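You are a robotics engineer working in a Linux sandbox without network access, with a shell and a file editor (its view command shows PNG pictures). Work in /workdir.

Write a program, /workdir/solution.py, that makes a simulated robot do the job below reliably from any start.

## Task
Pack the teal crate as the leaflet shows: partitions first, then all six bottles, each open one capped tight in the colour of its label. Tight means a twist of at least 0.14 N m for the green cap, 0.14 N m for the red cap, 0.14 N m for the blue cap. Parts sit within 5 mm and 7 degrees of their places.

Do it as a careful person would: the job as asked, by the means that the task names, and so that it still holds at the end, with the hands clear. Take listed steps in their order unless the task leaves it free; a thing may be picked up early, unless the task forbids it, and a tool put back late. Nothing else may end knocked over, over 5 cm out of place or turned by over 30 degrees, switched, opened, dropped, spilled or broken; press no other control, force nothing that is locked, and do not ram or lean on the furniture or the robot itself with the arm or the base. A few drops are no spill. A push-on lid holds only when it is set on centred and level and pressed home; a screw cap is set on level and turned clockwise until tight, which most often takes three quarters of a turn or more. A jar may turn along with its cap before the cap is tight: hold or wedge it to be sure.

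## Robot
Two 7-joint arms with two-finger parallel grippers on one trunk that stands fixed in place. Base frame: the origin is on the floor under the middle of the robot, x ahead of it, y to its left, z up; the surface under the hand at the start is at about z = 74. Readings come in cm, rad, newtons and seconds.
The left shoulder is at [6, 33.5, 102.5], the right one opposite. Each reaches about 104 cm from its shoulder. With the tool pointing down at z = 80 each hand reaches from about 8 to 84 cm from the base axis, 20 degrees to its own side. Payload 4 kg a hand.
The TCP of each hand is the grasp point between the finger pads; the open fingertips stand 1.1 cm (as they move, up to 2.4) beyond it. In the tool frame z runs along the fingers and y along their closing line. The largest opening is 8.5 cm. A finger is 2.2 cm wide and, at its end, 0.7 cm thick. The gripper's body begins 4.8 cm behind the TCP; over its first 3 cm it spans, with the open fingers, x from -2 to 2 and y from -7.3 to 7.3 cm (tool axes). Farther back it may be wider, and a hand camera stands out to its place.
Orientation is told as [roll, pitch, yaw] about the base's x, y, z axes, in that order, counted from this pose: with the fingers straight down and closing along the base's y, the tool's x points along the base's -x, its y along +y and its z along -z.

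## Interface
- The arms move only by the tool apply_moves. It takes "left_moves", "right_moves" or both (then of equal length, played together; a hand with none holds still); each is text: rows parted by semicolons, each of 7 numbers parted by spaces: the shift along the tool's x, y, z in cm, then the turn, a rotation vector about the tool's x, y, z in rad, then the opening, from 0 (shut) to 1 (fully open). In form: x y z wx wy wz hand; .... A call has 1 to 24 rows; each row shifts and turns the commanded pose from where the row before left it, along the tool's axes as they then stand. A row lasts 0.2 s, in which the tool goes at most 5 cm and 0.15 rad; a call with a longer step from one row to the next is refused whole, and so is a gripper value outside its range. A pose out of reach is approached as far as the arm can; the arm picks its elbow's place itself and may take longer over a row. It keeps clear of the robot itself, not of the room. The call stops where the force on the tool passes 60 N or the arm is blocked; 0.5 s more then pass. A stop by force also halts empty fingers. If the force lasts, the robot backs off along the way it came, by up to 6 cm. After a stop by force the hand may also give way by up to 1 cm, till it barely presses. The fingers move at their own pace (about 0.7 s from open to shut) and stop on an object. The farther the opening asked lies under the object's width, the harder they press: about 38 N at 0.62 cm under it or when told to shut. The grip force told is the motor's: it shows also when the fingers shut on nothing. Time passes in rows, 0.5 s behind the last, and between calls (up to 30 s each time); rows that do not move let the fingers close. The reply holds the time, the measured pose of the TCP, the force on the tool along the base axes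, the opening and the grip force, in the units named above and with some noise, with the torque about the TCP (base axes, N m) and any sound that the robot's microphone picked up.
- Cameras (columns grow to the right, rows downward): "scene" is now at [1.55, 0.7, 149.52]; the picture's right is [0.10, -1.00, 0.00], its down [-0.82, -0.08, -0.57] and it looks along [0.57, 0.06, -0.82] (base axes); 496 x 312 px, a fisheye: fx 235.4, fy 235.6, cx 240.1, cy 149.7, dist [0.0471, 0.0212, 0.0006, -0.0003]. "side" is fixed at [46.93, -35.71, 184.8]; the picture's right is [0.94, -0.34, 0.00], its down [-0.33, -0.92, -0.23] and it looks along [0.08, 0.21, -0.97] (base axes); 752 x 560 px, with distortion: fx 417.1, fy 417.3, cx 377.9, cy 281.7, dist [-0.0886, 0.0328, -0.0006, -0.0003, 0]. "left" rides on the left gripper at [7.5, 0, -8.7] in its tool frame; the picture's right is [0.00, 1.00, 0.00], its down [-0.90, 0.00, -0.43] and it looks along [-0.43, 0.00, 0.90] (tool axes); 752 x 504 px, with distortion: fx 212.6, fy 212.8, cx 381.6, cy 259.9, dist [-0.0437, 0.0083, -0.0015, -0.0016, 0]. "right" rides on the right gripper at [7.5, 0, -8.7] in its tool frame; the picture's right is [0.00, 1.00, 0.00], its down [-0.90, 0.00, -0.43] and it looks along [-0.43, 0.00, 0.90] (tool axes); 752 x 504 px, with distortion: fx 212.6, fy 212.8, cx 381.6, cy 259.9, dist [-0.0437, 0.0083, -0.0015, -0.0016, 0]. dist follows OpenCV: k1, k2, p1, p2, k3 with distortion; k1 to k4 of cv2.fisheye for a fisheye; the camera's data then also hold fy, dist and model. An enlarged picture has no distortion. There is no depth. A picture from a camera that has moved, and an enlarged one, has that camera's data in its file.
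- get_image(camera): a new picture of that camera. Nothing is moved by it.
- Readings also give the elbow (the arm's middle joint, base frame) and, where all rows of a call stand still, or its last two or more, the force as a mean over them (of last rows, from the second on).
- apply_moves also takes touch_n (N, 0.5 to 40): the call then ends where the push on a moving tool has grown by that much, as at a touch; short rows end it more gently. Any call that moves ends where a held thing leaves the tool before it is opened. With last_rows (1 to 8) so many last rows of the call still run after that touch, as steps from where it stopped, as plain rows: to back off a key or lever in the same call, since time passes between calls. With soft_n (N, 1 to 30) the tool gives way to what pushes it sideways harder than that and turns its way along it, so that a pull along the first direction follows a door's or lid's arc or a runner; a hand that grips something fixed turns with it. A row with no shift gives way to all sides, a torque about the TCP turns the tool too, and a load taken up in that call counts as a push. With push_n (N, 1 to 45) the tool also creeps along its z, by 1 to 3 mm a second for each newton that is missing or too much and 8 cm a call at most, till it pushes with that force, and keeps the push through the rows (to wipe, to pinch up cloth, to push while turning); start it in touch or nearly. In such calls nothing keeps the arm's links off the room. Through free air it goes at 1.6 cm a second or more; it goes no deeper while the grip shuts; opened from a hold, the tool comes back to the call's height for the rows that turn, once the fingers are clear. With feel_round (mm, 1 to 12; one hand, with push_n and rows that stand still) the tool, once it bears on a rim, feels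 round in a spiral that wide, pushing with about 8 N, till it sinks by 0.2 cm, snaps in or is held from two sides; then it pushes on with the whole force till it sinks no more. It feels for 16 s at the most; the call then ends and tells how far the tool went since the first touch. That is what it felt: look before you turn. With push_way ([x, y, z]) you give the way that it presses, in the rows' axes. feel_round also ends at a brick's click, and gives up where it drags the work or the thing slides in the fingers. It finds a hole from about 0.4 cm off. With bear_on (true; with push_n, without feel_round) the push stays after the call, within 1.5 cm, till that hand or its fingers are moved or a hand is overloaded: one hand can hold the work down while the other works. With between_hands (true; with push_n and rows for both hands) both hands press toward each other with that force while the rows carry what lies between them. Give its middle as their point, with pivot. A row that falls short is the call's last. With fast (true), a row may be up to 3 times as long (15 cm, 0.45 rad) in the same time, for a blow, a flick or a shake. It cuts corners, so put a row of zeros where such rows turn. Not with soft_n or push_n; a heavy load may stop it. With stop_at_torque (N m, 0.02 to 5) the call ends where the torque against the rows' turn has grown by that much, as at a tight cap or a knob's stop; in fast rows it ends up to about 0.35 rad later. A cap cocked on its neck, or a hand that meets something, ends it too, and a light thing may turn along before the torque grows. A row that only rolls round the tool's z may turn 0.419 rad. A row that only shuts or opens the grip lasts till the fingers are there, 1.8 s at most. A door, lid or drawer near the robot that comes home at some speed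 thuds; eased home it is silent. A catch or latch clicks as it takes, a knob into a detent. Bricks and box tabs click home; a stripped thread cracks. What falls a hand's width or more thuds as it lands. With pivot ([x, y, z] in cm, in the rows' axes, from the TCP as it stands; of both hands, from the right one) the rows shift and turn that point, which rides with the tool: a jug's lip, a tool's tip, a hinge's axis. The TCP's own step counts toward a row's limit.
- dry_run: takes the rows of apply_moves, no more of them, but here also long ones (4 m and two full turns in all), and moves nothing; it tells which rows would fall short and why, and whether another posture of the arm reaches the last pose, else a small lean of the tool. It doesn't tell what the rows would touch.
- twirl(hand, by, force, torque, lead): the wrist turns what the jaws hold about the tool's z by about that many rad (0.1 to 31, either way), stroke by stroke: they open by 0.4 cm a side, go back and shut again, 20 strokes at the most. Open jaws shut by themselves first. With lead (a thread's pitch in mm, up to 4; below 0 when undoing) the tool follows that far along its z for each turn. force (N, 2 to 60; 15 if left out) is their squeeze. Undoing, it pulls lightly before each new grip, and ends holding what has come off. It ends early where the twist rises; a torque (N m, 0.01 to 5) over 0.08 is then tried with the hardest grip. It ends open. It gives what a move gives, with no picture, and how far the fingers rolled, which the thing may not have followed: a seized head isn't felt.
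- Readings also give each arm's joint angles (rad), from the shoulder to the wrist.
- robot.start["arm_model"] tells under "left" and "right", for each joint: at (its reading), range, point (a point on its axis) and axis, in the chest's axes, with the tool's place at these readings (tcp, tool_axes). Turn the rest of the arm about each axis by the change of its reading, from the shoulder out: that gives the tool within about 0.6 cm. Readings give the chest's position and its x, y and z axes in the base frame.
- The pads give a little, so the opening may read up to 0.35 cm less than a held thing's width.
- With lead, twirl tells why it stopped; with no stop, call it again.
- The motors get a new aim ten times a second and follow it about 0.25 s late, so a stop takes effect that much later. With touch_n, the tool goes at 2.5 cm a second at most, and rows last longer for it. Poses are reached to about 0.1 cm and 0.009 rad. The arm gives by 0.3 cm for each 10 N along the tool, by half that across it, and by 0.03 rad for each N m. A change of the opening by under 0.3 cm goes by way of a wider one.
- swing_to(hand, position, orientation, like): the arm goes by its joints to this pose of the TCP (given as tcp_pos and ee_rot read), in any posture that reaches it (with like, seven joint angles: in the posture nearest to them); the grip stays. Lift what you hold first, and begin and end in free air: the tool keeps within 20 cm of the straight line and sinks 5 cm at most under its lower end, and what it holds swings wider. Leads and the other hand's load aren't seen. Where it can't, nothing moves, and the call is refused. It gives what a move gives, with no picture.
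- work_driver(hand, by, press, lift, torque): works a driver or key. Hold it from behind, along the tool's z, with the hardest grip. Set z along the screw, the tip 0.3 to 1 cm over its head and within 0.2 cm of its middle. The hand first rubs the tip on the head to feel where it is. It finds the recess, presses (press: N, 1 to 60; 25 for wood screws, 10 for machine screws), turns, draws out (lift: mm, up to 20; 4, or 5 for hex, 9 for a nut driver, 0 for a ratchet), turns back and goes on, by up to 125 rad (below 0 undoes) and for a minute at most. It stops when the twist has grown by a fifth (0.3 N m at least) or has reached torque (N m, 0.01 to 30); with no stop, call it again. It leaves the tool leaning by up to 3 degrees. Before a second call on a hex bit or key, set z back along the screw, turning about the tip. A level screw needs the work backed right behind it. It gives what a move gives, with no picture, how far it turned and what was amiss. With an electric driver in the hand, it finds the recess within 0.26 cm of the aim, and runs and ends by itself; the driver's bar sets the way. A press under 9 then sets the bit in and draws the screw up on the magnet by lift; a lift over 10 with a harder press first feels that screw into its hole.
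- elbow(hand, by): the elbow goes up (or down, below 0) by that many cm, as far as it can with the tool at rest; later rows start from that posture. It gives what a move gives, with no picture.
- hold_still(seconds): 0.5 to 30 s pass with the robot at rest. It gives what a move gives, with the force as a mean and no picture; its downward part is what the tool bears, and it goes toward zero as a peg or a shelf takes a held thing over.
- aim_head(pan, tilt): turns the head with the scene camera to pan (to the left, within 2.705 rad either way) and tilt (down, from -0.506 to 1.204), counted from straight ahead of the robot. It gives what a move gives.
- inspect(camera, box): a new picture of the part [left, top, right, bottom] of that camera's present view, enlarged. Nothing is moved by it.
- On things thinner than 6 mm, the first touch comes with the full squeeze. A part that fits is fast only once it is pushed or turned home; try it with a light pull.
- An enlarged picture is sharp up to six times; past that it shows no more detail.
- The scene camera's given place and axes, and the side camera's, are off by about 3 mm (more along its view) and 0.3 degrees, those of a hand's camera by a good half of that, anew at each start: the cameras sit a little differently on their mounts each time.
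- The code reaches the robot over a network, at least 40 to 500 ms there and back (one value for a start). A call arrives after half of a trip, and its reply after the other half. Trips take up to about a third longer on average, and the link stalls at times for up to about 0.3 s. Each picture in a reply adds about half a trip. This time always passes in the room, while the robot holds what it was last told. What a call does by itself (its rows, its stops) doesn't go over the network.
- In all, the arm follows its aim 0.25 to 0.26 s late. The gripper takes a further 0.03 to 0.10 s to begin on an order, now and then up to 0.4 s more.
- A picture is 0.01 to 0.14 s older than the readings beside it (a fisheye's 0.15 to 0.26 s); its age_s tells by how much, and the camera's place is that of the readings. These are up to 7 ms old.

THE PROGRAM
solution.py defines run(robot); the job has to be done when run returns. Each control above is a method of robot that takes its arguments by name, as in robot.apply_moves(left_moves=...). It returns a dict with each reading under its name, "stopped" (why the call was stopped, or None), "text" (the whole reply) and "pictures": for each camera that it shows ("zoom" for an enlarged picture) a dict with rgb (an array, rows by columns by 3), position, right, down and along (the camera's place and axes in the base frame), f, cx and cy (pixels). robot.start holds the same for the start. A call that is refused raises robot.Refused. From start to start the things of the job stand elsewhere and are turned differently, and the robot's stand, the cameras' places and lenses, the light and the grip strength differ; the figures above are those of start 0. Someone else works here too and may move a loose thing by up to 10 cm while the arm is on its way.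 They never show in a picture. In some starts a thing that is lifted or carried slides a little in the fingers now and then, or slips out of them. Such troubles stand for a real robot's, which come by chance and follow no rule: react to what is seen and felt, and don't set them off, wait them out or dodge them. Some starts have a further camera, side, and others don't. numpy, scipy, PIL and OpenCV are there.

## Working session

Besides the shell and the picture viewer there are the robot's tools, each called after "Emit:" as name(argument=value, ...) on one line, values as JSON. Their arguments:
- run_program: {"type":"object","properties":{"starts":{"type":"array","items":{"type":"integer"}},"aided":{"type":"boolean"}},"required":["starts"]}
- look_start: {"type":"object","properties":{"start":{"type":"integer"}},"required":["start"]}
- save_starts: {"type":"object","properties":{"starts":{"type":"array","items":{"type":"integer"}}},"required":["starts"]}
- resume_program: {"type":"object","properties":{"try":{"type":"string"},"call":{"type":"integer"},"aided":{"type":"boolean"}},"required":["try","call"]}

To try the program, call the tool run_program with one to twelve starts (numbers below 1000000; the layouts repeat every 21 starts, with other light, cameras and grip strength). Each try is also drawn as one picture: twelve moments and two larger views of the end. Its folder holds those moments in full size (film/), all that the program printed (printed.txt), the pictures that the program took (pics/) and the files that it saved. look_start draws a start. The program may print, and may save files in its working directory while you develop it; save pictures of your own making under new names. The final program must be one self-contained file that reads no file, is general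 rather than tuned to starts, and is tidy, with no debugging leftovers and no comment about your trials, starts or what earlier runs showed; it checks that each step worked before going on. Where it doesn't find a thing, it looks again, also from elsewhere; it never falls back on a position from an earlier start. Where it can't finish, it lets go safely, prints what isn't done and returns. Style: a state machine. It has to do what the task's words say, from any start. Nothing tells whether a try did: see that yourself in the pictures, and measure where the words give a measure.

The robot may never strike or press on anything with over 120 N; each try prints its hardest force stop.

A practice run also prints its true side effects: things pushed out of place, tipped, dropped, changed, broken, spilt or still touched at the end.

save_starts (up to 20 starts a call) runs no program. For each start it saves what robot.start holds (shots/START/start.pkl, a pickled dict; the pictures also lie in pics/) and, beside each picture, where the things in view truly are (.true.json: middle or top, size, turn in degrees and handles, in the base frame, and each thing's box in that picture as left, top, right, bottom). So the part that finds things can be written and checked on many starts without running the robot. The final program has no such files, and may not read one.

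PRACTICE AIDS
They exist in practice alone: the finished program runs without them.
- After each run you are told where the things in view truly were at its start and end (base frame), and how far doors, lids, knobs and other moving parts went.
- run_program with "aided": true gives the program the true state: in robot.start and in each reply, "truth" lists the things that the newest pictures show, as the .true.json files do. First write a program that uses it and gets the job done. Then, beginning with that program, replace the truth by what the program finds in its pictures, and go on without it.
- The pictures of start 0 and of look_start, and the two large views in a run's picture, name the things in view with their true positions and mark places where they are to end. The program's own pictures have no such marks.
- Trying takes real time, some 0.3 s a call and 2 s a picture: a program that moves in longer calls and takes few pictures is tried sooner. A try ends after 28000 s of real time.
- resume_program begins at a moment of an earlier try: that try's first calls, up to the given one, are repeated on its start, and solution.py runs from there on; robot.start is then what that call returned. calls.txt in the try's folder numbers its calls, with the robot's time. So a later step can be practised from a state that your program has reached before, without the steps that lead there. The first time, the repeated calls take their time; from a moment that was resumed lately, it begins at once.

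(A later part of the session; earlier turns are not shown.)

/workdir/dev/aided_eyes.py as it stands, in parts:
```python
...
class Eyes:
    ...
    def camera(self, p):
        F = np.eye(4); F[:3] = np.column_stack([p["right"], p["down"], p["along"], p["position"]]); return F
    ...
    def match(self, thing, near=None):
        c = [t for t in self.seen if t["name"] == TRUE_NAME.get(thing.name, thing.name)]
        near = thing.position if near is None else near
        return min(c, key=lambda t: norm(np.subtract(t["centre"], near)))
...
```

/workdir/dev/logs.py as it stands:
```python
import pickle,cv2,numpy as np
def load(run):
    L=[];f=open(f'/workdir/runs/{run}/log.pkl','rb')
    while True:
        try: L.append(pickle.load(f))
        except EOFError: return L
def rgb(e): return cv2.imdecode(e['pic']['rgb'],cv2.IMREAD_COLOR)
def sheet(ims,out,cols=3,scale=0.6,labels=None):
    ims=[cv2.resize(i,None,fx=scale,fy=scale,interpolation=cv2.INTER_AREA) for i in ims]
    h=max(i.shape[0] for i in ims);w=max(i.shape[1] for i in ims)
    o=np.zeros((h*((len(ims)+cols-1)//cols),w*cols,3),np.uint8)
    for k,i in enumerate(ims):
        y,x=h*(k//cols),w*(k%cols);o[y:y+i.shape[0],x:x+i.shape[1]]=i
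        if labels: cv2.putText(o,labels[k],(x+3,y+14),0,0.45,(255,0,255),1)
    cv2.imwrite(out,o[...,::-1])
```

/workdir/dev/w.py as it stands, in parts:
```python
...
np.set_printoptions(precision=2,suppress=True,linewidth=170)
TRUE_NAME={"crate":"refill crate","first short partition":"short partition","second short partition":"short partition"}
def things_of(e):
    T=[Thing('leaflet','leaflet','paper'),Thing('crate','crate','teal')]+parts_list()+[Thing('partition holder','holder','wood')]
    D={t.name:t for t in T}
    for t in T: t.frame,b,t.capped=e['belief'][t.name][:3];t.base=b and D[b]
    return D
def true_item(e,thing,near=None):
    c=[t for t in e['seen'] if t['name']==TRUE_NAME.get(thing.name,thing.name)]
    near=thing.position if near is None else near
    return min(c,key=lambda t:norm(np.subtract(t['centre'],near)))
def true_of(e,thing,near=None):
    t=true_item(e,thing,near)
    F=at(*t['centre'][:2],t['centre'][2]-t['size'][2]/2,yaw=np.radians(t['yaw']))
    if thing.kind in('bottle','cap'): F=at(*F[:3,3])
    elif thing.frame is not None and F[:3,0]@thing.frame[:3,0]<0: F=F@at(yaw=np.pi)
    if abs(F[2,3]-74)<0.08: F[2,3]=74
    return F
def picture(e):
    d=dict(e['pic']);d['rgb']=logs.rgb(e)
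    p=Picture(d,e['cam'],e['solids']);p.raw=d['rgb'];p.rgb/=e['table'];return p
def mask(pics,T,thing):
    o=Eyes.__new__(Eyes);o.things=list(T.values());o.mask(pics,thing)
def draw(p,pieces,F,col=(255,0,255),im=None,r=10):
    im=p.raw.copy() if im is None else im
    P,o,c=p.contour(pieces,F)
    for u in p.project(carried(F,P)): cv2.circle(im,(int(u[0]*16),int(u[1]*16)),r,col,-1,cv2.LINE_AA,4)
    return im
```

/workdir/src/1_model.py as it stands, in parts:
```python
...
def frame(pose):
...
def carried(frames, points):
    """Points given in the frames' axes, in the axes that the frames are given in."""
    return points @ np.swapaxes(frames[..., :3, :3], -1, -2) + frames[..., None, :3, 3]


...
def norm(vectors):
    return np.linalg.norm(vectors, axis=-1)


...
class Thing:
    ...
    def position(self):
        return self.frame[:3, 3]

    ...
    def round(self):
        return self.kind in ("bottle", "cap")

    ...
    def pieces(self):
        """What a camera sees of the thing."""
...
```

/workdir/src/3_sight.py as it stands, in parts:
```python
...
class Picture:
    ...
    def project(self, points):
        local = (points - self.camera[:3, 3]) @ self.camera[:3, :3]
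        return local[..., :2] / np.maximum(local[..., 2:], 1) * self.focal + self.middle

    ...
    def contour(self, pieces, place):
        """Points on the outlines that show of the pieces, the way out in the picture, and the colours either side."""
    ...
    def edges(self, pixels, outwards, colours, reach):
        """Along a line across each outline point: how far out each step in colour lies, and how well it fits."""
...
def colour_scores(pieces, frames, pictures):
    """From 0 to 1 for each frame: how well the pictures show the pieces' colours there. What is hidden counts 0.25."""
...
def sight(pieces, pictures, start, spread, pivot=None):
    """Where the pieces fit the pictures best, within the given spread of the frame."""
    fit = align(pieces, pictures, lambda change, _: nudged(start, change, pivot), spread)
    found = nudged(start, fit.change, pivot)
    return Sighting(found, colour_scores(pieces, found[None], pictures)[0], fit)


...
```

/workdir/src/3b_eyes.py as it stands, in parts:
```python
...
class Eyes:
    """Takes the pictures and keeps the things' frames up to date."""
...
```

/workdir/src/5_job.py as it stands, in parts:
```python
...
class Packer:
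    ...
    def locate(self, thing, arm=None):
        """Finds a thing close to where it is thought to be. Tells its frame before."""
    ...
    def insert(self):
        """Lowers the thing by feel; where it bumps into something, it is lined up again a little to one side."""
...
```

```bash
cd /workdir && grep -n " NO \|TROUBLE" runs/019_start*/log.txt | grep -v "partition: NO" | cut -c1-200 | sed 's/runs.019_//' | head -90
```

```text
start63/log.txt:176:   TROUBLE it slipped out of the fingers
start63/log.txt:422:   see#188 red cap: NO 0.09=0.84*0.10 n108 [54.12 -4.99  0.  ] err [-0.28  0.11  0.  ]
start63/log.txt:423:   TROUBLE it does not show in its place
start63/log.txt:433:   see#194 red cap: NO 0.07=0.89*0.08 n108 [54.15 -5.26  0.  ] err [-0.25 -0.16  0.  ]
start63/log.txt:436:   see#198 red cap: NO 0.03=0.28*0.12 n138 [ 64.1  -34.19   0.  ] err [  9.7  -29.09 -13.2 ]
start63/log.txt:439:   see#199 red cap: NO 0.09=0.39*0.24 n88 [ 54.61 -17.35   0.  ] err [  0.21 -12.25 -13.2 ]
start63/log.txt:440:   see#200 red cap: NO 0.04=0.27*0.16 n138 [ 54.61 -17.35   0.  ] err [  0.21 -12.25 -13.2 ]
start63/log.txt:441:   see#201 red cap: NO 0.09=0.39*0.24 n88 [ 54.6  -17.35   0.  ] err [  0.2  -12.25 -13.2 ]
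start63/log.txt:442:   see#202 red cap: NO 0.00=0.25*0.01 n11 [50.04 -5.32  0.  ] err [ -4.36  -0.22 -13.2 ]
start63/log.txt:443:   see#203 red cap: NO 0.00=0.25*0.01 n1 [48.89  1.91  0.  ] err [ -5.51   7.01 -13.2 ]
start63/log.txt:444:   see#204 red cap: NO 0.00=0.25*0.00 n4 [46.48 -2.88  0.  ] err [ -7.92   2.22 -13.2 ]
start63/log.txt:445:   see#205 red cap: NO 0.09=0.45*0.19 n97 [ 49.09 -13.4    0.  ] err [ -5.31  -8.3  -13.2 ]
start63/log.txt:450:   TROUBLE it is nowhere to be seen
start63/log.txt:455:   see#210 red cap: NO 0.06=0.33*0.19 n121 [ 64.42 -34.93   0.  ] err [ 10.02 -29.83 -13.2 ]
start63/log.txt:461:   see#212 red cap: NO 0.15=0.89*0.16 n160 [54.34 -5.19  0.  ] err [-0.06 -0.09  0.  ]
start63/log.txt:464:   see#216 red cap: NO 0.04=0.27*0.13 n141 [ 63.9  -34.14   0.  ] err [  9.5  -29.04 -13.2 ]
start63/log.txt:472:   see#219 red cap: NO 0.03=0.25*0.13 n9 [50.37 -4.02  0.  ] err [ -4.03   1.08 -13.2 ]
start63/log.txt:473:   see#220 red cap: NO 0.00=0.25*0.00 n0 [56.44 -8.95  0.  ] err [  2.04  -3.85 -13.2 ]
start63/log.txt:474:   TROUBLE the red cap is not where it was
start63/log.txt:479:   see#224 red cap: NO 0.04=0.28*0.13 n146 [ 63.95 -34.21   0.  ] err [  9.55 -29.11 -13.2 ]
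start63/log.txt:615:   TROUBLE it does not get tight
start63/log.txt:751:   TROUBLE it does not get tight
start63/log.txt:756:   see#256 partition holder: NO 0.04=0.69*0.06 n117 [57.11 56.93  0.  ] err [-14.89  37.93   0.  ] yaw 70.1
start63/log.txt:886:   TROUBLE it does not get tight
start63/log.txt:891:   see#266 partition holder: NO 0.04=0.69*0.05 n107 [61.42 56.26 -1.55] err [-10.58  37.26   0.  ] yaw -19.1
start63/log.txt:1017:   TROUBLE it does not get tight
start63/log.txt:1022:   see#276 partition holder: NO 0.05=0.69*0.08 n115 [62.04 57.02 -2.4 ] err [-9.96 38.02  0.  ] yaw -67.5
start63/log.txt:1153:   TROUBLE it does not get tight
start63/log.txt:1158:   see#286 partition holder: NO 0.05=0.73*0.07 n106 [63.69 57.92 -2.3 ] err [-8.31 38.92  0.  ] yaw -61.5
start63/log.txt:1287:   TROUBLE it does not get tight
start64/log.txt:112:   see#48 ketchup bottle: NO 0.04=0.31*0.14 n155 [41.37 30.81  0.  ] err [ -6.33 -13.69  -0.05]
start64/log.txt:130:   see#56 ketchup bottle: NO 0.02=0.38*0.06 n222 [48.34 44.05  0.  ] err [ 0.64 -0.45 -0.05]
start64/log.txt:131:   TROUBLE the ketchup bottle is not where it was
start64/log.txt:353:   TROUBLE the right hand did not get through: stopped in row 12 (right hand): the held thing left the tool; the commanded pose is now the measured one
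start64/log.txt:643:   TROUBLE it does not get tight
start64/log.txt:646:   see#212 leaflet: NO 0.15=0.53*0.28 n137 [ 91.87 -34.8   -0.99] 
start64/log.txt:894:   TROUBLE it does not get tight
start64/log.txt:1075:   TROUBLE it does not get tight
start64/log.txt:1251:   TROUBLE it does not get tight
start65/log.txt:299:   see#141 cooking oil bottle: NO 0.02=0.27*0.07 n188 [ 67.13 -39.48   0.  ] err [0.93 1.52 0.  ]
start65/log.txt:300:   TROUBLE the cooking oil bottle is not where it was
start66/log.txt:140:   see#61 blue cap: NO 0.20=0.62*0.33 n54 [ 62.62 -44.97   0.  ] err [-13.58  11.93   0.  ]
start67/log.txt:56:   TROUBLE it slipped out of the fingers
start67/log.txt:181:   see#72 ketchup bottle: NO 0.01=0.33*0.04 n292 [61.08 34.93  0.  ] err [ 0.78  3.33 -0.05]
start67/log.txt:182:   TROUBLE the ketchup bottle is not where it was
start67/log.txt:204:   see#80 ketchup bottle: NO 0.02=0.28*0.06 n276 [59.13 31.33  0.  ] err [-1.17 -0.27 -0.05]
start67/log.txt:205:   TROUBLE the ketchup bottle is not where it was
start67/log.txt:227:   see#88 ketchup bottle: NO 0.02=0.27*0.06 n279 [61.03 34.71  0.  ] err [ 0.73  3.11 -0.05]
start67/log.txt:228:   TROUBLE the ketchup bottle is not where it was
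start67/log.txt:247:   see#95 ketchup bottle: NO 0.01=0.38*0.04 n288 [61.12 28.3   0.  ] err [ 0.82 -3.3  -0.05]
start67/log.txt:248:   TROUBLE the ketchup bottle is not where it was
start67/log.txt:267:   see#102 ketchup bottle: NO 0.01=0.35*0.04 n293 [61.19 34.86  0.  ] err [ 0.89  3.26 -0.05]
start67/log.txt:268:   TROUBLE the ketchup bottle is not where it was
start67/log.txt:290:   see#110 ketchup bottle: NO 0.01=0.27*0.06 n272 [59.02 31.18  0.  ] err [-1.28 -0.42 -0.05]
start67/log.txt:291:   TROUBLE the ketchup bottle is not where it was
start68/log.txt:348:   see#166 green cap: NO 0.00=0.14*0.00 n66 [ 41.61 -15.68   0.  ] err [-3.69  5.82  0.  ]
start68/log.txt:349:   TROUBLE the green cap is not where it was
start68/log.txt:799:   TROUBLE it does not get tight
start68/log.txt:803:   see#236 crate: NO 0.30=0.38*0.79 n89 [60.77  1.82 -2.58] err [0.07 0.02 0.  ] yaw 0.4
start69/log.txt:129:   see#55 leaflet: NO 0.08=0.44*0.18 n57 [89.55 -2.29 -1.82] 
start69/log.txt:141:   see#61 leaflet: NO 0.05=0.41*0.13 n56 [86.66  5.66 -2.07] 
start69/log.txt:162:   see#69 red cap: NO 0.16=0.36*0.45 n36 [ 67.05 -40.63   0.  ] err [-0.05 -1.73  0.  ]
start69/log.txt:251:   see#118 red cap: NO 0.15=0.50*0.30 n79 [ 67.1 -24.9   0. ] err [ 0. 14.  0.]
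start69/log.txt:323:   see#155 blue cap: NO 0.06=0.33*0.19 n16 [ 58.47 -22.15   0.  ] err [1.27 0.25 0.  ]
start69/log.txt:344:   see#162 green cap: NO 0.00=0.14*0.00 n53 [ 56.09 -37.48   0.  ] err [9.89 2.92 0.  ]
start69/log.txt:345:   TROUBLE the green cap is not where it was
start70/log.txt:132:   see#57 ketchup bottle: NO 0.02=0.25*0.06 n253 [58.31 24.54  0.  ] err [-1.69 -0.36 -0.05]
start70/log.txt:133:   TROUBLE the ketchup bottle is not where it was
start70/log.txt:155:   see#65 ketchup bottle: NO 0.01=0.21*0.07 n273 [59.08 24.93  0.  ] err [-0.92  0.03 -0.05]
start70/log.txt:156:   TROUBLE the ketchup bottle is not where it was
start70/log.txt:178:   see#73 ketchup bottle: NO 0.01=0.24*0.05 n252 [58.1  24.55  0.  ] err [-1.9  -0.35 -0.05]
start70/log.txt:179:   TROUBLE the ketchup bottle is not where it was
start70/log.txt:201:   see#81 ketchup bottle: NO 0.01=0.28*0.05 n276 [60.7  21.81  0.  ] err [ 0.7  -3.09 -0.05]
start70/log.txt:202:   TROUBLE the ketchup bottle is not where it was
start70/log.txt:224:   see#89 ketchup bottle: NO 0.01=0.27*0.05 n277 [60.71 21.85  0.  ] err [ 0.71 -3.05 -0.05]
start70/log.txt:225:   TROUBLE the ketchup bottle is not where it was
start70/log.txt:247:   see#97 ketchup bottle: NO 0.02=0.22*0.07 n276 [59.1  24.87  0.  ] err [-0.9  -0.03 -0.05]
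start70/log.txt:248:   TROUBLE the ketchup bottle is not where it was
start71/log.txt:274:   see#128 soy sauce bottle: NO 0.02=0.27*0.06 n247 [ 59.8 -18.8   0. ] err [2.3 0.7 0. ]
start71/log.txt:275:   TROUBLE the soy sauce bottle is not where it was
start71/log.txt:630:   TROUBLE it does not get tight
start71/log.txt:634:   see#213 crate: NO 0.10=0.35*0.29 n84 [68.02  3.63 -1.41] err [-1.08  0.53  0.  ] yaw 8.5
start71/log.txt:807:   TROUBLE it does not get tight
start71/log.txt:950:   TROUBLE it does not get tight
start71/log.txt:1131:   TROUBLE it does not get tight
start71/log.txt:1135:   see#244 crate: NO 0.28=0.40*0.70 n114 [69.13  3.17 -1.55] err [0.03 0.07 0.  ] yaw 0.2
start71/log.txt:1270:   TROUBLE it does not get tight
start71/log.txt:1415:   TROUBLE it does not get tight
start72/log.txt:132:   see#57 ketchup bottle: NO 0.02=0.37*0.06 n281 [43.36  6.89  0.  ] err [-0.44  0.49 -0.05]
start72/log.txt:133:   TROUBLE the ketchup bottle is not where it was
```

```bash
cd /workdir && cat > dev/twists.py <<'E'
import sys,re,glob
for f in sorted(sum([glob.glob(f'/workdir/runs/{a}/log.txt') for a in sys.argv[1:]],[])):
    out=None;n=0
    for l in open(f):
        if re.match(r' *\d+\.\d c\d+ ',l):
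            if out: 
                n+=1
                if n<=4: print(f.split('/')[-2][-7:],name,out[:190])
            out=None
            if ' tighten ' in l: out=' ';name=l.split('[')[1][:5]
        elif out and 'twist' in l:
            m=re.match(r' *twist \[(.*?)\] \[(.*?)\] (\S+) \[(.*?)\] (\S+)',l)
            t=float(m[1].split()[2]);g=float(m[4])
            if g<1:
                if not out.endswith('|'): out+='|'
            else:
                if out.endswith('|'): out+=f'{g:.0f}N:'
                out+=f' {100*t:.0f}'
E
python dev/twists.py '019_*'; ls runs/019_start64
```

```text
start63 green  |14N: 7 15 15 16 20|12N: 29 24 21 13 15|15N: 15 33 30 17 18|15N: 16 34 22 16 16|15N: 15 34 24 16 18|14N: 17 32 27 16 15|15N: 17 33 24 16 19|15N: 14 33 23 14 19|15N: 10 34 26 16 17|14N: 12 3
start63 green  |14N: 21 13 21 19 18 14 21|13N: 16 15 23 21 17 8 23|15N: 16 20 25 23 21 12 32|16N: 19 17 28 27 19 15 33|16N: 21 22 28 28 18 10 32|16N: 26 17 30 21 20 15 30|15N: 21 19 23 26 16 17 27|16N: 23
start63 green  |14N: 16 13 25 17 12 13 23|14N: 20 13 25 24 14 14 21|15N: 19 17 29 25 18 15 26|16N: 20 17 30 29 21 14 29|15N: 14 15 30 21 18 13 28|16N: 18 16 29 27 17 14 31|15N: 16 17 25 24 22 19 25|16N: 1
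start63 green  |12N: 12 13 24 15 14 11 18|13N: 22 13 27 18 15 13 26|14N: 17 13 27 21 18 13 28|16N: 19 19 30 22 19 16 29|15N: 17 17 26 21 17 11 25|16N: 23 15 29 24 23 14 25|15N: 18 16 26 17 18 14 26|16N: 2
start64 green  |10N: 12 16 23 21 5 16 9 15 22 25|14N: 34 17 21 20 23 24 20 15 21 30|13N: 30 18 9 21 19 20 20 15 17 27|13N: 29 24 15 18 23 23 24 21 19 35|13N: 30 23 19 17 26 20 24 20 17 33|13N: 29 22 20 18
start64 green  |13N: 15 17 24 30 24 12 24 28 17 17|13N: 21 20 21 29 17 11 20 29 25 21|13N: 19 22 21 28 21 17 18 27 26 21|16N: 24 25 15 34 23 25 13 32 30 21|16N: 21 21 22 38 34
start64 red c  |10N: 11 21 20 19 16 21 15 24 25 23|13N: 31 11 19 23 30 18 19 16 30 32|12N: 29 15 14 16 29 14 22 15 30 30|13N: 31 16 21 15 27 19 20 20 29 25|14N: 28 15 20 18 27 22 21 23 26 28|14N: 30 17 11
start64 red c  |11N: 23 21 22 16 21 20 18 21 11 25|13N: 31 26 14 17 23 29 22 26 11 31|12N: 31 27 14 16 22 30 13 20 16 27|13N: 32 26 14 20 20 27 22 19 17 32|13N: 35 30 20 24 24 27 19 22 18 29|13N: 32 29 21
start65 green  |16N: 19 18 21 18 32|16N: 38 38
start65 red c  |15N: 17 20 21 24 37 22 22 20 27 31|16N: 34 22 30 29 42 28 29 27 32 39|19N: 46 22 25 29 41 27 30 33 33
start65 blue   |16N: 16 12 24 27 31|19N: 40 30 29 48 40
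start66 green  |24N: 10 21 26 45 36
start66 red c  |28N: 14 23 26 47 50
start66 blue   |28N: 17 17 29 25 23 43 44
start68 green  |12N: 16 19 19 18 23 24 25|12N: 20 26 20 25 19 23 24|15N: 26 33 28 24 19 32 33|15N: 26 33 31 24 22 29 28|15N: 18 36 32
start68 red c  |13N: 16 18 17 21 18 20 19 12 19 22|13N: 27 17 16 17 27 22 23 18 18 30|15N: 29 23 25 18 24 29 28 19 21 35|16N: 33 25 20 19 25 28 23 20 19 30|15N: 34 26 21 22 23 32 27 19 15 31|16N: 30 23 19
start68 blue   |13N: 15 21 17 23 27 22 22 14 12 18|11N: 27 20 14 10 14 21 16 22 16 23|15N: 30 30 18 16 18 31 23 20 20 27|16N: 29 35 22 22 22 30 22 24 21 29|15N: 25 31 24 12 22 32 22 22 26 25|16N: 26 36 25
start68 blue   |12N: 16 28 16 14 18 24 23 20 22 13|12N: 18 31 20 15 16 28 19 11 18 14|15N: 21 36 28 18 23 31 26 19 23 17|16N: 14 34 29 22 20 26 34 20 22 18|15N: 20 36 31 24 24 27 31 25 22 18|15N: 21 33 28
start69 green  |25N: 16 21 25 38 37
start69 red c  |25N: 16 26 24 39 32 26 47 43
start69 blue   |25N: 10 18 20 32 21 42 40
start71 green  |11N: 12 13 18 22 21 11 12 17 19 21|12N: 17 16 12 16 20 15 10 9 17 21|14N: 15 24 19 18 28 22 13 17 22 24|14N: 23 16 19 19 33 26 15 19 23 20|14N: 24 19 21 14 30 26 14 17 18 28|14N: 25 20 19 
start71 green  |11N: 25 18 23 11 16 24 15 16 18 19|11N: 18 20 19 8 13 18 13 15 15 20|13N: 25 27 13 14 23 33 17 14 21 25|13N: 28 18 23 10 19 29 18 9 19 24|13N: 24 18 18 10 21 30 17 14 15 23|13N: 24 23 16 1
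start71 green  |11N: 13 18 21 11 12 21 20|10N: 19 23 16 12 16 26 18|13N: 19 21 21 12 13 31 23|12N: 18 27 24 19 13 28 25|12N: 19 25 21 19 17 25 25|13N: 13 26 21 22 16 26 27|12N: 12 27 20 19 15 26 28|13N: 1
start71 green  |11N: 14 20 19 15 8 16 21 9 9 14|11N: 12 20 15 14 6 23 20 12 15 16|13N: 20 26 24 21 17 23 31 15 23 18|13N: 15 26 28 16 20 22 29 18 9 19|13N: 17 21 24 23 21 15 27 24 9 19|13N: 23 17 25 24 18
start72 green  |14N: 16 13 24 21 29 24 13|14N: 20 14 14 17 24 26 18|17N: 28 21 24 17 35 29 26|17N: 28 22 19 12 35 29 23|17N: 30 23 19 16 28 32 25|17N: 28 24 25 15 30 27 26|17N: 30 20 24 12 31 27 17|17N: 3
start72 green  |14N: 16 8 21 19 14 17 14|15N: 19 16 22 27 15 17 11|17N: 20 13 28 28 15 17 12|19N: 23 14 24 33 18 24 13|19N: 24 13 23 34 26 22 18|19N: 23 19 24 32 23 27 12|19N: 30 20 22 34 23 22 17|19N: 24
start72 green  |14N: 28 23 16 19 14 28 24 15 9 28|14N: 26 27 13 17 13 27 21 18 14 29|17N: 20 27 16 22 12 30 25 23 16 19|17N: 25 28 20 24 15 29 26 24 14 21|16N: 19 34 19 27 13 28 29 25 18 19|17N: 19 33 22 
start72 green  |12N: 18 24 17 17 11 20 23 16 11 14|14N: 18 26 22 18 13 21 26 22 15 17|16N: 18 31 27 21 12 27 31 25 18 19|17N: 20 29 26 20 15 25 28 25 14 21|17N: 23 27 26 21 14 23 28 28 18 16|18N: 21 34 26
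calls.txt
film
film.png
log.pkl
log.txt
pics
printed.txt
solution.py
start.pkl
```

```bash
cd /workdir && cat > tmp/a.py <<'E'
import sys;sys.path.insert(0,'/workdir/dev')
from w import *
ims=[];lab=[]
for run,n in (('019_start67',72),('019_start70',57),('019_start64',56),('019_start72',57),('019_start65',141),('019_start71',128),('019_start63',188),('019_start63',194),('019_start68',166)):
    e=logs.load(run)[n];T=things_of(e);th=T[e['name']];p=picture(e)
    im=draw(p,th.pieces(),true_of(e,th))
    ims.append(cv2.resize(im,(500,int(500*im.shape[0]/im.shape[1]))));lab.append(f"{run} {n} {e['tag']} {e['name']}")
    print(lab[-1],th.position,true_of(e,th)[:3,3],p.camera[:3,3],im.shape)
logs.sheet(ims,'/workdir/tmp/a.png',3,1.0,lab)
E
python tmp/a.py
```

```text
019_start67 72 approach ketchup bottle [60.18 31.69 74.  ] [60.3 31.6 74. ] [ 67.61  31.58 107.31] (503, 752, 3)
019_start70 57 grasp ketchup bottle [60.03 24.93 74.  ] [60.  24.9 74. ] [ 67.47  24.87 101.58] (503, 752, 3)
019_start64 56 approach ketchup bottle [47.77 44.57 74.  ] [47.7 44.5 74. ] [ 55.13  46.46 107.34] (503, 752, 3)
019_start72 57 grasp ketchup bottle [43.78  6.4  74.  ] [43.8  6.4 74. ] [ 36.25   6.41 101.59] (503, 752, 3)
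019_start65 141 approach cooking oil bottle [ 66.22 -40.91  74.  ] [ 66.2 -41.   74. ] [ 59.91 -47.   105.93] (503, 752, 3)
019_start71 128 approach soy sauce bottle [ 57.54 -19.46  74.  ] [ 57.5 -19.5  74. ] [ 48.66 -19.58 105.76] (503, 752, 3)
019_start63 188 release red cap [53.77 -5.07 87.2 ] [54.4 -5.1 87.2] [ 47.54  -0.73 106.08] (503, 752, 3)
019_start63 194 look_in_crate red cap [53.74 -5.08 87.2 ] [54.4 -5.1 87.2] [ 49.62   2.07 108.63] (503, 752, 3)
019_start68 166 grasp green cap [ 44.49 -12.51  74.  ] [ 45.3 -21.5  74. ] [42.4  -5.14 89.08] (503, 752, 3)
```

View /workdir/tmp/a.png

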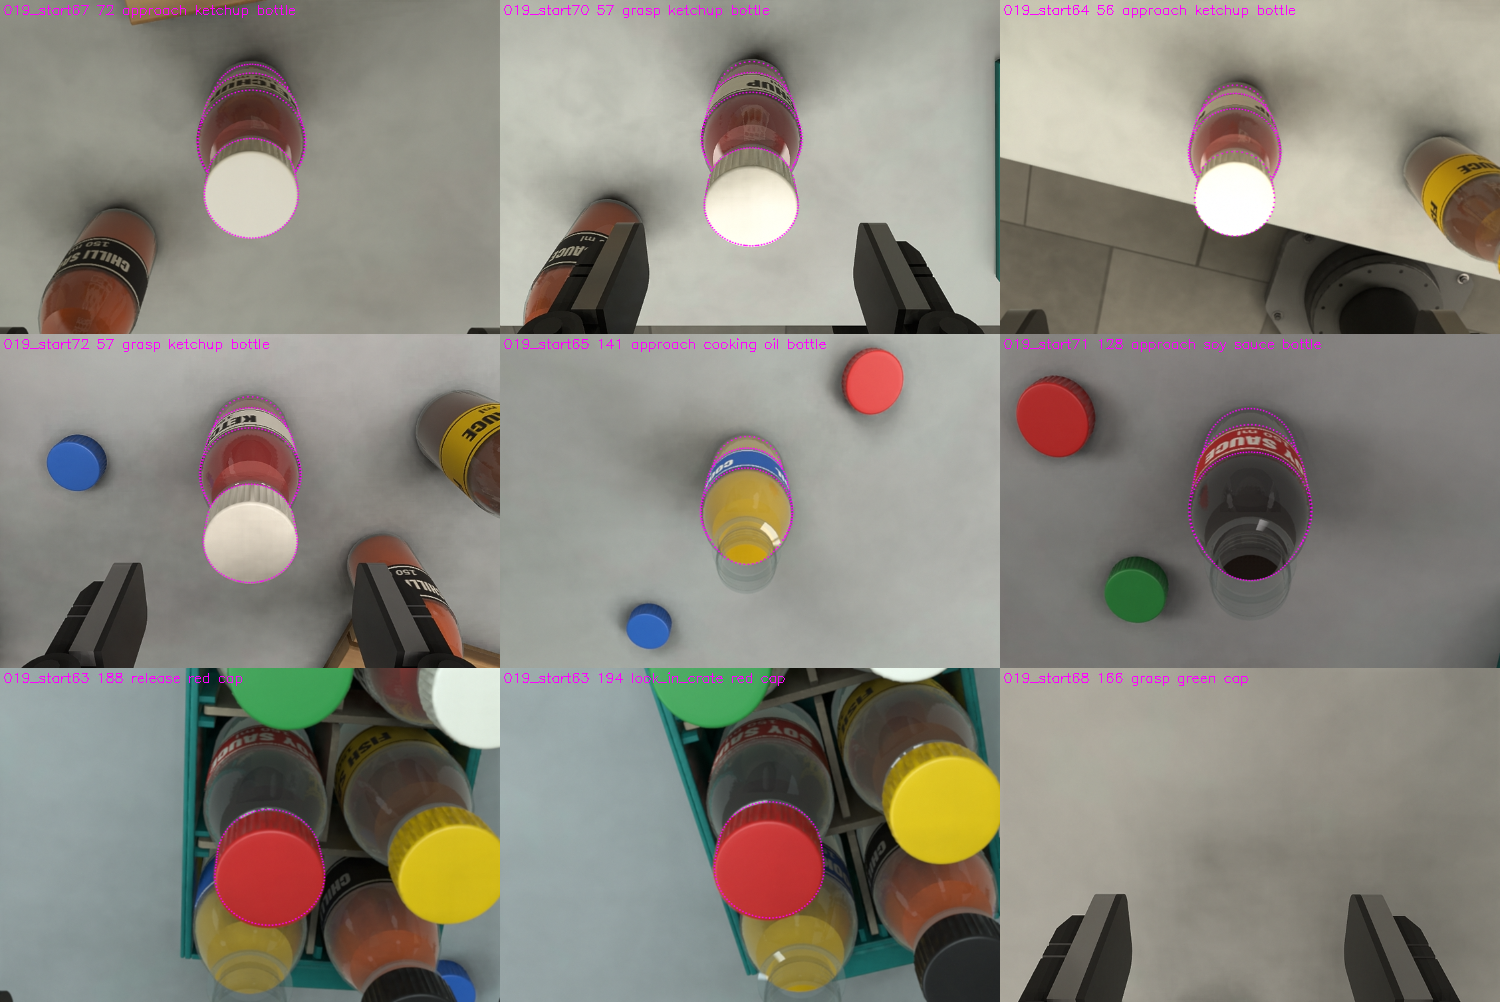

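```bash
cd /workdir && cat > tmp/a.py <<'E'
import sys;sys.path.insert(0,'/workdir/dev')
from w import *
for run,n in (('019_start67',72),('019_start70',57),('019_start64',56),('019_start72',57),('019_start65',141),('019_start71',128),('019_start63',188),('019_start63',194)):
    e=logs.load(run)[n];T=things_of(e);th=T[e['name']];p=picture(e);mask([p],T,th)
    F=true_of(e,th)
    print(run,n,th.name,[round(colour_scores([q],F[None],[p])[0],2) for q in th.pieces()])
    for sp in (0.2,0.4,0.8):
        s=sight(th.pieces(),[p],th.frame,(sp,sp,0,0,0,0));print('   ',sp,f'{s.score:.2f}={s.colour:.2f}*{s.fit.quality:.2f}',s.frame[:3,3]-F[:3,3])
E
python tmp/a.py; ls runs; ls runs/*/log.pkl | wc -l; du -sh runs; df -h . | tail -1
```

```text
019_start67 72 ketchup bottle [np.float64(0.25), np.float64(0.11), np.float64(0.65), np.float64(0.83)]
    0.2 0.07=0.37*0.19 [0.03 0.02 0.  ]
    0.4 0.07=0.37*0.19 [0.03 0.02 0.  ]
    0.8 0.07=0.37*0.20 [0.03 0.02 0.  ]
019_start70 57 ketchup bottle [np.float64(0.1), np.float64(0.22), np.float64(0.58), np.float64(0.77)]
    0.2 0.07=0.32*0.22 [-0.01  0.    0.  ]
    0.4 0.07=0.32*0.22 [-0.01  0.    0.  ]
    0.8 0.07=0.32*0.22 [-0.01  0.    0.  ]
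019_start64 56 ketchup bottle [np.float64(0.25), np.float64(0.36), np.float64(0.53), np.float64(0.85)]
    0.2 0.10=0.45*0.22 [ 0.01 -0.01  0.  ]
    0.4 0.07=0.38*0.20 [0.13 0.02 0.  ]
    0.8 0.07=0.38*0.19 [0.12 0.02 0.  ]
019_start72 57 ketchup bottle [np.float64(0.07), np.float64(0.69), np.float64(0.79), np.float64(0.89)]
    0.2 0.12=0.43*0.27 [ 0.01 -0.    0.  ]
    0.4 0.12=0.43*0.27 [0. 0. 0.]
    0.8 0.12=0.43*0.27 [ 0. -0.  0.]
019_start65 141 cooking oil bottle [np.float64(0.07), np.float64(0.5), np.float64(0.8)]
    0.2 0.09=0.29*0.31 [0.05 0.06 0.  ]
    0.4 0.09=0.29*0.31 [0.05 0.05 0.  ]
    0.8 0.09=0.29*0.31 [0.05 0.05 0.  ]
019_start71 128 soy sauce bottle [np.float64(0.07), np.float64(0.5), np.float64(0.59)]
    0.2 0.05=0.25*0.20 [ 0.15 -0.02  0.  ]
    0.4 0.05=0.26*0.20 [ 0.15 -0.02  0.  ]
    0.8 0.04=0.27*0.15 [-0.05 -0.01  0.  ]
019_start63 188 red cap [np.float64(0.89)]
    0.2 0.09=0.84*0.10 [-0.28  0.11  0.  ]
    0.4 0.44=0.89*0.50 [ 0.05 -0.05  0.  ]
    0.8 0.44=0.89*0.50 [ 0.05 -0.05  0.  ]
019_start63 194 red cap [np.float64(0.89)]
    0.2 0.07=0.89*0.08 [-0.25 -0.16  0.  ]
    0.4 0.51=0.89*0.58 [ 0.   -0.06  0.  ]
    0.8 0.52=0.89*0.58 [ 0.   -0.06  0.  ]
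002_start0
003_start3
004_start0
005_start0
006_start0
007_start7
008_start7
009_start7
010_start7
011_start7
012_start7
013_start7
014_start0
015_start0
015_start1
015_start2
017_start21
017_start22
017_start23
017_start24
017_start25
017_start26
017_start27
017_start28
017_start29
017_start30
017_start31
018_start0
018_start1
018_start3
018_start4
019_start63
019_start64
019_start65
019_start66
019_start67
019_start68
019_start69
019_start70
019_start71
019_start72
019_start73
30
3.5G	runs
/dev/vda        252G  5.1G   77G   7% /
```

```bash
cd /workdir && grep -h "TRUE MOVE" runs/019_start*/log.txt | grep -v "partition" | cut -c1-140 | head -60; cat > dev/mk_close.py <<'E'
import sys;sys.path.insert(0,'/workdir/dev')
from w import *
out=[]
for d in sorted(glob.glob('/workdir/runs/01[89]_*'))+sorted(glob.glob('/workdir/runs/02*')):
    run=os.path.basename(d)
    if not os.path.exists(d+'/log.pkl'): continue
    L=logs.load(run)
    for k,e in enumerate(L):
        if 'belief' not in e or not e['truth']: continue
        last=k+1==len(L) or L[k+1]['tag']!=e['tag'] or L[k+1]['time']-e['time']>4
        if last and e['arm']!='scene' and (e['name'].endswith('bottle') or e['name'].endswith('cap')) and e['tag'] in('approach','grasp','release','hold_bottle','take_cap','let_go','look_in_crate') and e['pic']['f']>300:
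            e['run']=run;out.append(e)
print(len(out),collections.Counter((e['tag'],e['name'][-3:]) for e in out))
pickle.dump(out,open('/workdir/tmp/close.pkl','wb'))
E
python dev/mk_close.py
```

```text
451 Counter({('approach', 'tle'): 114, ('grasp', 'tle'): 85, ('release', 'tle'): 59, ('hold_bottle', 'cap'): 38, ('take_cap', 'cap'): 38, ('approach', 'cap'): 29, ('grasp', 'cap'): 28, ('release', 'cap'): 24, ('look_in_crate', 'cap'): 21, ('let_go', 'cap'): 15})
```

```bash
cd /workdir && cat > dev/moves.py <<'E'
import sys;sys.path.insert(0,'/workdir/dev')
from w import *
for d in sorted(sum([glob.glob(f'/workdir/runs/{a}') for a in sys.argv[1:]],[])):
    run=os.path.basename(d)
    if not os.path.exists(d+'/log.pkl'): continue
    L=logs.load(run);last={}
    for e in L:
        for t in e['truth']:
            if t['name']=='short partition': continue
            o=last.get(t['name'])
            if o and abs(o[0]['centre'][2]-t['centre'][2])<0.2 and t['centre'][2]-t['size'][2]/2<74.2 and norm(np.subtract(o[0]['centre'],t['centre']))>0.6:
                print(run,t['name'],f"{norm(np.subtract(o[0]['centre'],t['centre'])):.1f} yaw {t['yaw']-o[0]['yaw']:.0f} between",o[1],round(o[2]),'and',e['tag'],round(e['time']),e['name'])
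            last[t['name']]=(t,e['tag'],e['time'])
E
python dev/moves.py '01[89]_*'
```

```text
018_start4 refill crate 0.6 yaw 0 between line_up 279 and line_up 294 long partition
019_start68 green cap 9.1 yaw -1 between approach 822 and grasp 827 green cap
019_start69 green cap 6.1 yaw 0 between approach 692 and grasp 696 green cap
```

```bash
cd /workdir && cat > dev/b_close.py <<'E'
import sys;sys.path.insert(0,'/workdir/dev')
from w import *
E=pickle.load(open('/workdir/tmp/close.pkl','rb'))
part=int(sys.argv[1]);step=int(sys.argv[2])
rng=np.random.default_rng(1)
class O(Eyes):
    def __init__(s,T,p): s.things=list(T.values());s.p=p
    def picture(s,*a): return s.p
    def accept(s,thing,seen,least): s.seen=seen;return Eyes.accept(s,thing,seen,least)
class A: name='left'
R=[]
for k,e in list(enumerate(E))[part::step]:
    T=things_of(e);th=T[e['name']]
    if th.frame is None: continue
    try: F=true_of(e,th)
    except ValueError: continue
    if norm(F[:3,3]-th.position)>1.2 or true_item(e,th)['tilt']>3: continue
    p=picture(e);o=O(T,p);F0=th.frame
    for d in ((0,1.0,2.0,4.0,6.5) if th.base is None else (0,0.7)):
        a=rng.uniform(0,TURN);th.frame=at(d*np.cos(a),d*np.sin(a))@F0
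        if th.bottle and th.packed: th.bottle.frame=at(*th.position[:2],th.bottle.position[2])
        ok=o.locate(A,th);err=norm((o.seen.frame[:3,3]-F[:3,3])[:2])
        R.append((k,e['run'],e['n'],e['tag'],th.name,th.packed,d,ok,err,o.seen.score,o.seen.colour,o.seen.fit.quality))
pickle.dump(R,open(f'/workdir/tmp/b_close{part}.pkl','wb'))
E
cat > dev/b_close2.py <<'E'
import pickle,numpy as np,collections
R=sum([pickle.load(open(f'/workdir/tmp/b_close{p}.pkl','rb')) for p in (0,1)],[])
G=collections.defaultdict(list)
for r in R: G[(r[4][-3:],r[5],r[6])].append(r)
for k in sorted(G):
    g=G[k];good=[r for r in g if r[8]<0.4];bad=[r for r in g if r[8]>=0.4]
    print(k,len(g),'right',sum(r[7] for r in good),'missed',sum(not r[7] for r in g),'WRONG',sum(r[7] for r in bad),'| good scores',np.round(np.percentile([r[9] for r in good],[0,5,50]),3) if good else '','err',np.round(np.percentile([r[8] for r in good],[50,95,100]),2) if good else '','bad',np.round(sorted([r[9] for r in bad])[-4:],3))
for r in R:
    if r[6]==0 and (not r[7] or r[8]>0.25): print(r[:5],np.round(r[7:],2))
E
export OMP_NUM_THREADS=1; (python dev/b_close.py 0 4 & python dev/b_close.py 1 4; wait); python dev/b_close2.py
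```

```text
('cap', False, 0) 23 right 23 missed 0 WRONG 0 | good scores [0.353 0.395 0.635] err [0.07 0.13 0.14] bad []
('cap', False, 1.0) 23 right 23 missed 0 WRONG 0 | good scores [0.353 0.395 0.636] err [0.07 0.13 0.14] bad []
('cap', False, 2.0) 23 right 23 missed 0 WRONG 0 | good scores [0.351 0.395 0.636] err [0.07 0.13 0.14] bad []
('cap', False, 4.0) 23 right 23 missed 0 WRONG 0 | good scores [0.352 0.394 0.634] err [0.07 0.13 0.14] bad []
('cap', False, 6.5) 23 right 0 missed 23 WRONG 0 | good scores  err  bad [0.001 0.007 0.024 0.039]
('cap', True, 0) 74 right 74 missed 0 WRONG 0 | good scores [0.285 0.331 0.434] err [0.06 0.12 0.21] bad []
('cap', True, 0.7) 74 right 14 missed 60 WRONG 0 | good scores [0.042 0.045 0.095] err [0.2  0.36 0.38] bad [0.068 0.082 0.092 0.097]
('tle', False, 0) 95 right 84 missed 11 WRONG 0 | good scores [0.049 0.053 0.104] err [0.08 0.15 0.24] bad [0.016 0.018 0.021 0.024]
('tle', False, 1.0) 95 right 82 missed 11 WRONG 2 | good scores [0.049 0.053 0.101] err [0.08 0.15 0.19] bad [0.023 0.023 0.031 0.032]
('tle', False, 2.0) 95 right 86 missed 7 WRONG 2 | good scores [0.048 0.054 0.103] err [0.07 0.15 0.24] bad [0.019 0.028 0.041 0.043]
('tle', False, 4.0) 95 right 37 missed 51 WRONG 7 | good scores [0.051 0.052 0.127] err [0.08 0.18 0.21] bad [0.043 0.043 0.043 0.045]
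('tle', False, 6.5) 95 right 0 missed 87 WRONG 8 | good scores  err  bad [0.057 0.06  0.066 0.066]
('tle', True, 0) 33 right 33 missed 0 WRONG 0 | good scores [0.034 0.044 0.12 ] err [0.06 0.11 0.13] bad []
('tle', True, 0.7) 33 right 19 missed 8 WRONG 6 | good scores [0.015 0.023 0.059] err [0.23 0.37 0.39] bad [0.036 0.037 0.039 0.049]
(184, '019_start65', 141, 'approach', 'cooking oil bottle') [0.   1.79 0.02 0.27 0.07]
(244, '019_start67', 80, 'grasp', 'ketchup bottle') [0.   1.2  0.02 0.28 0.06]
(248, '019_start67', 102, 'approach', 'ketchup bottle') [0.   3.38 0.01 0.35 0.04]
(388, '019_start72', 57, 'grasp', 'ketchup bottle') [0.   0.66 0.02 0.37 0.06]
(392, '019_start72', 96, 'grasp', 'ketchup bottle') [0.   0.46 0.02 0.36 0.07]
(440, '019_start73', 57, 'grasp', 'ketchup bottle') [0.   1.12 0.01 0.24 0.06]
(444, '019_start73', 73, 'grasp', 'ketchup bottle') [0.   2.95 0.02 0.32 0.05]
(448, '019_start73', 89, 'grasp', 'ketchup bottle') [0.   3.13 0.02 0.3  0.05]
(333, '019_start70', 65, 'grasp', 'ketchup bottle') [0.   0.92 0.01 0.21 0.07]
(337, '019_start70', 81, 'grasp', 'ketchup bottle') [0.   3.16 0.01 0.28 0.05]
(341, '019_start70', 97, 'grasp', 'ketchup bottle') [0.   0.9  0.02 0.22 0.07]
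```

```bash
cd /workdir && cat > tmp/a.py <<'E'
import sys;sys.path.insert(0,'/workdir/dev')
from w import *
E=pickle.load(open('/workdir/tmp/close.pkl','rb'))
ims=[];lab=[];seen=collections.Counter()
for k,e in enumerate(E):
    if not e['name'].endswith('bottle') or e['tag']!='grasp' or e['run'] not in('019_start65','019_start71') : continue
    T=things_of(e);th=T[e['name']];p=picture(e);mask([p],T,th)
    s=sight(th.pieces(),[p],true_of(e,th),(.1,.1,0,0,0,0));F=s.frame
    P,o,c=p.contour(th.pieces(),F);U=p.project(carried(F,P))
    off,st=p.edges(U,o,c,6)
    im=cv2.resize(p.raw,None,fx=1.5,fy=1.5)
    for u,oo,a,b in zip(U,o,off,st):
        j=b.argmax();v=(u+oo*a[j]+0.5)*1.5-0.5;uu=(u+0.5)*1.5-0.5
        cv2.circle(im,(int(uu[0]*16),int(uu[1]*16)),12,(255,0,255),-1,cv2.LINE_AA,4)
        if b[j]>0.15: cv2.circle(im,(int(v[0]*16),int(v[1]*16)),20,(0,255,0) if b[j]>0.45 else (0,120,255),-1,cv2.LINE_AA,4)
    x=int(U[:,0].mean()*1.5);y=int(U[:,1].min()*1.5)-20
    ims.append(im[max(y,0):y+520,x-150:x+150]);lab.append(f"{th.name[:7]} {s.colour:.2f} {s.fit.quality:.2f}")
logs.sheet(ims,'/workdir/tmp/a.png',6,1.0,lab)
E
python tmp/a.py
```

```text
(no output)
```

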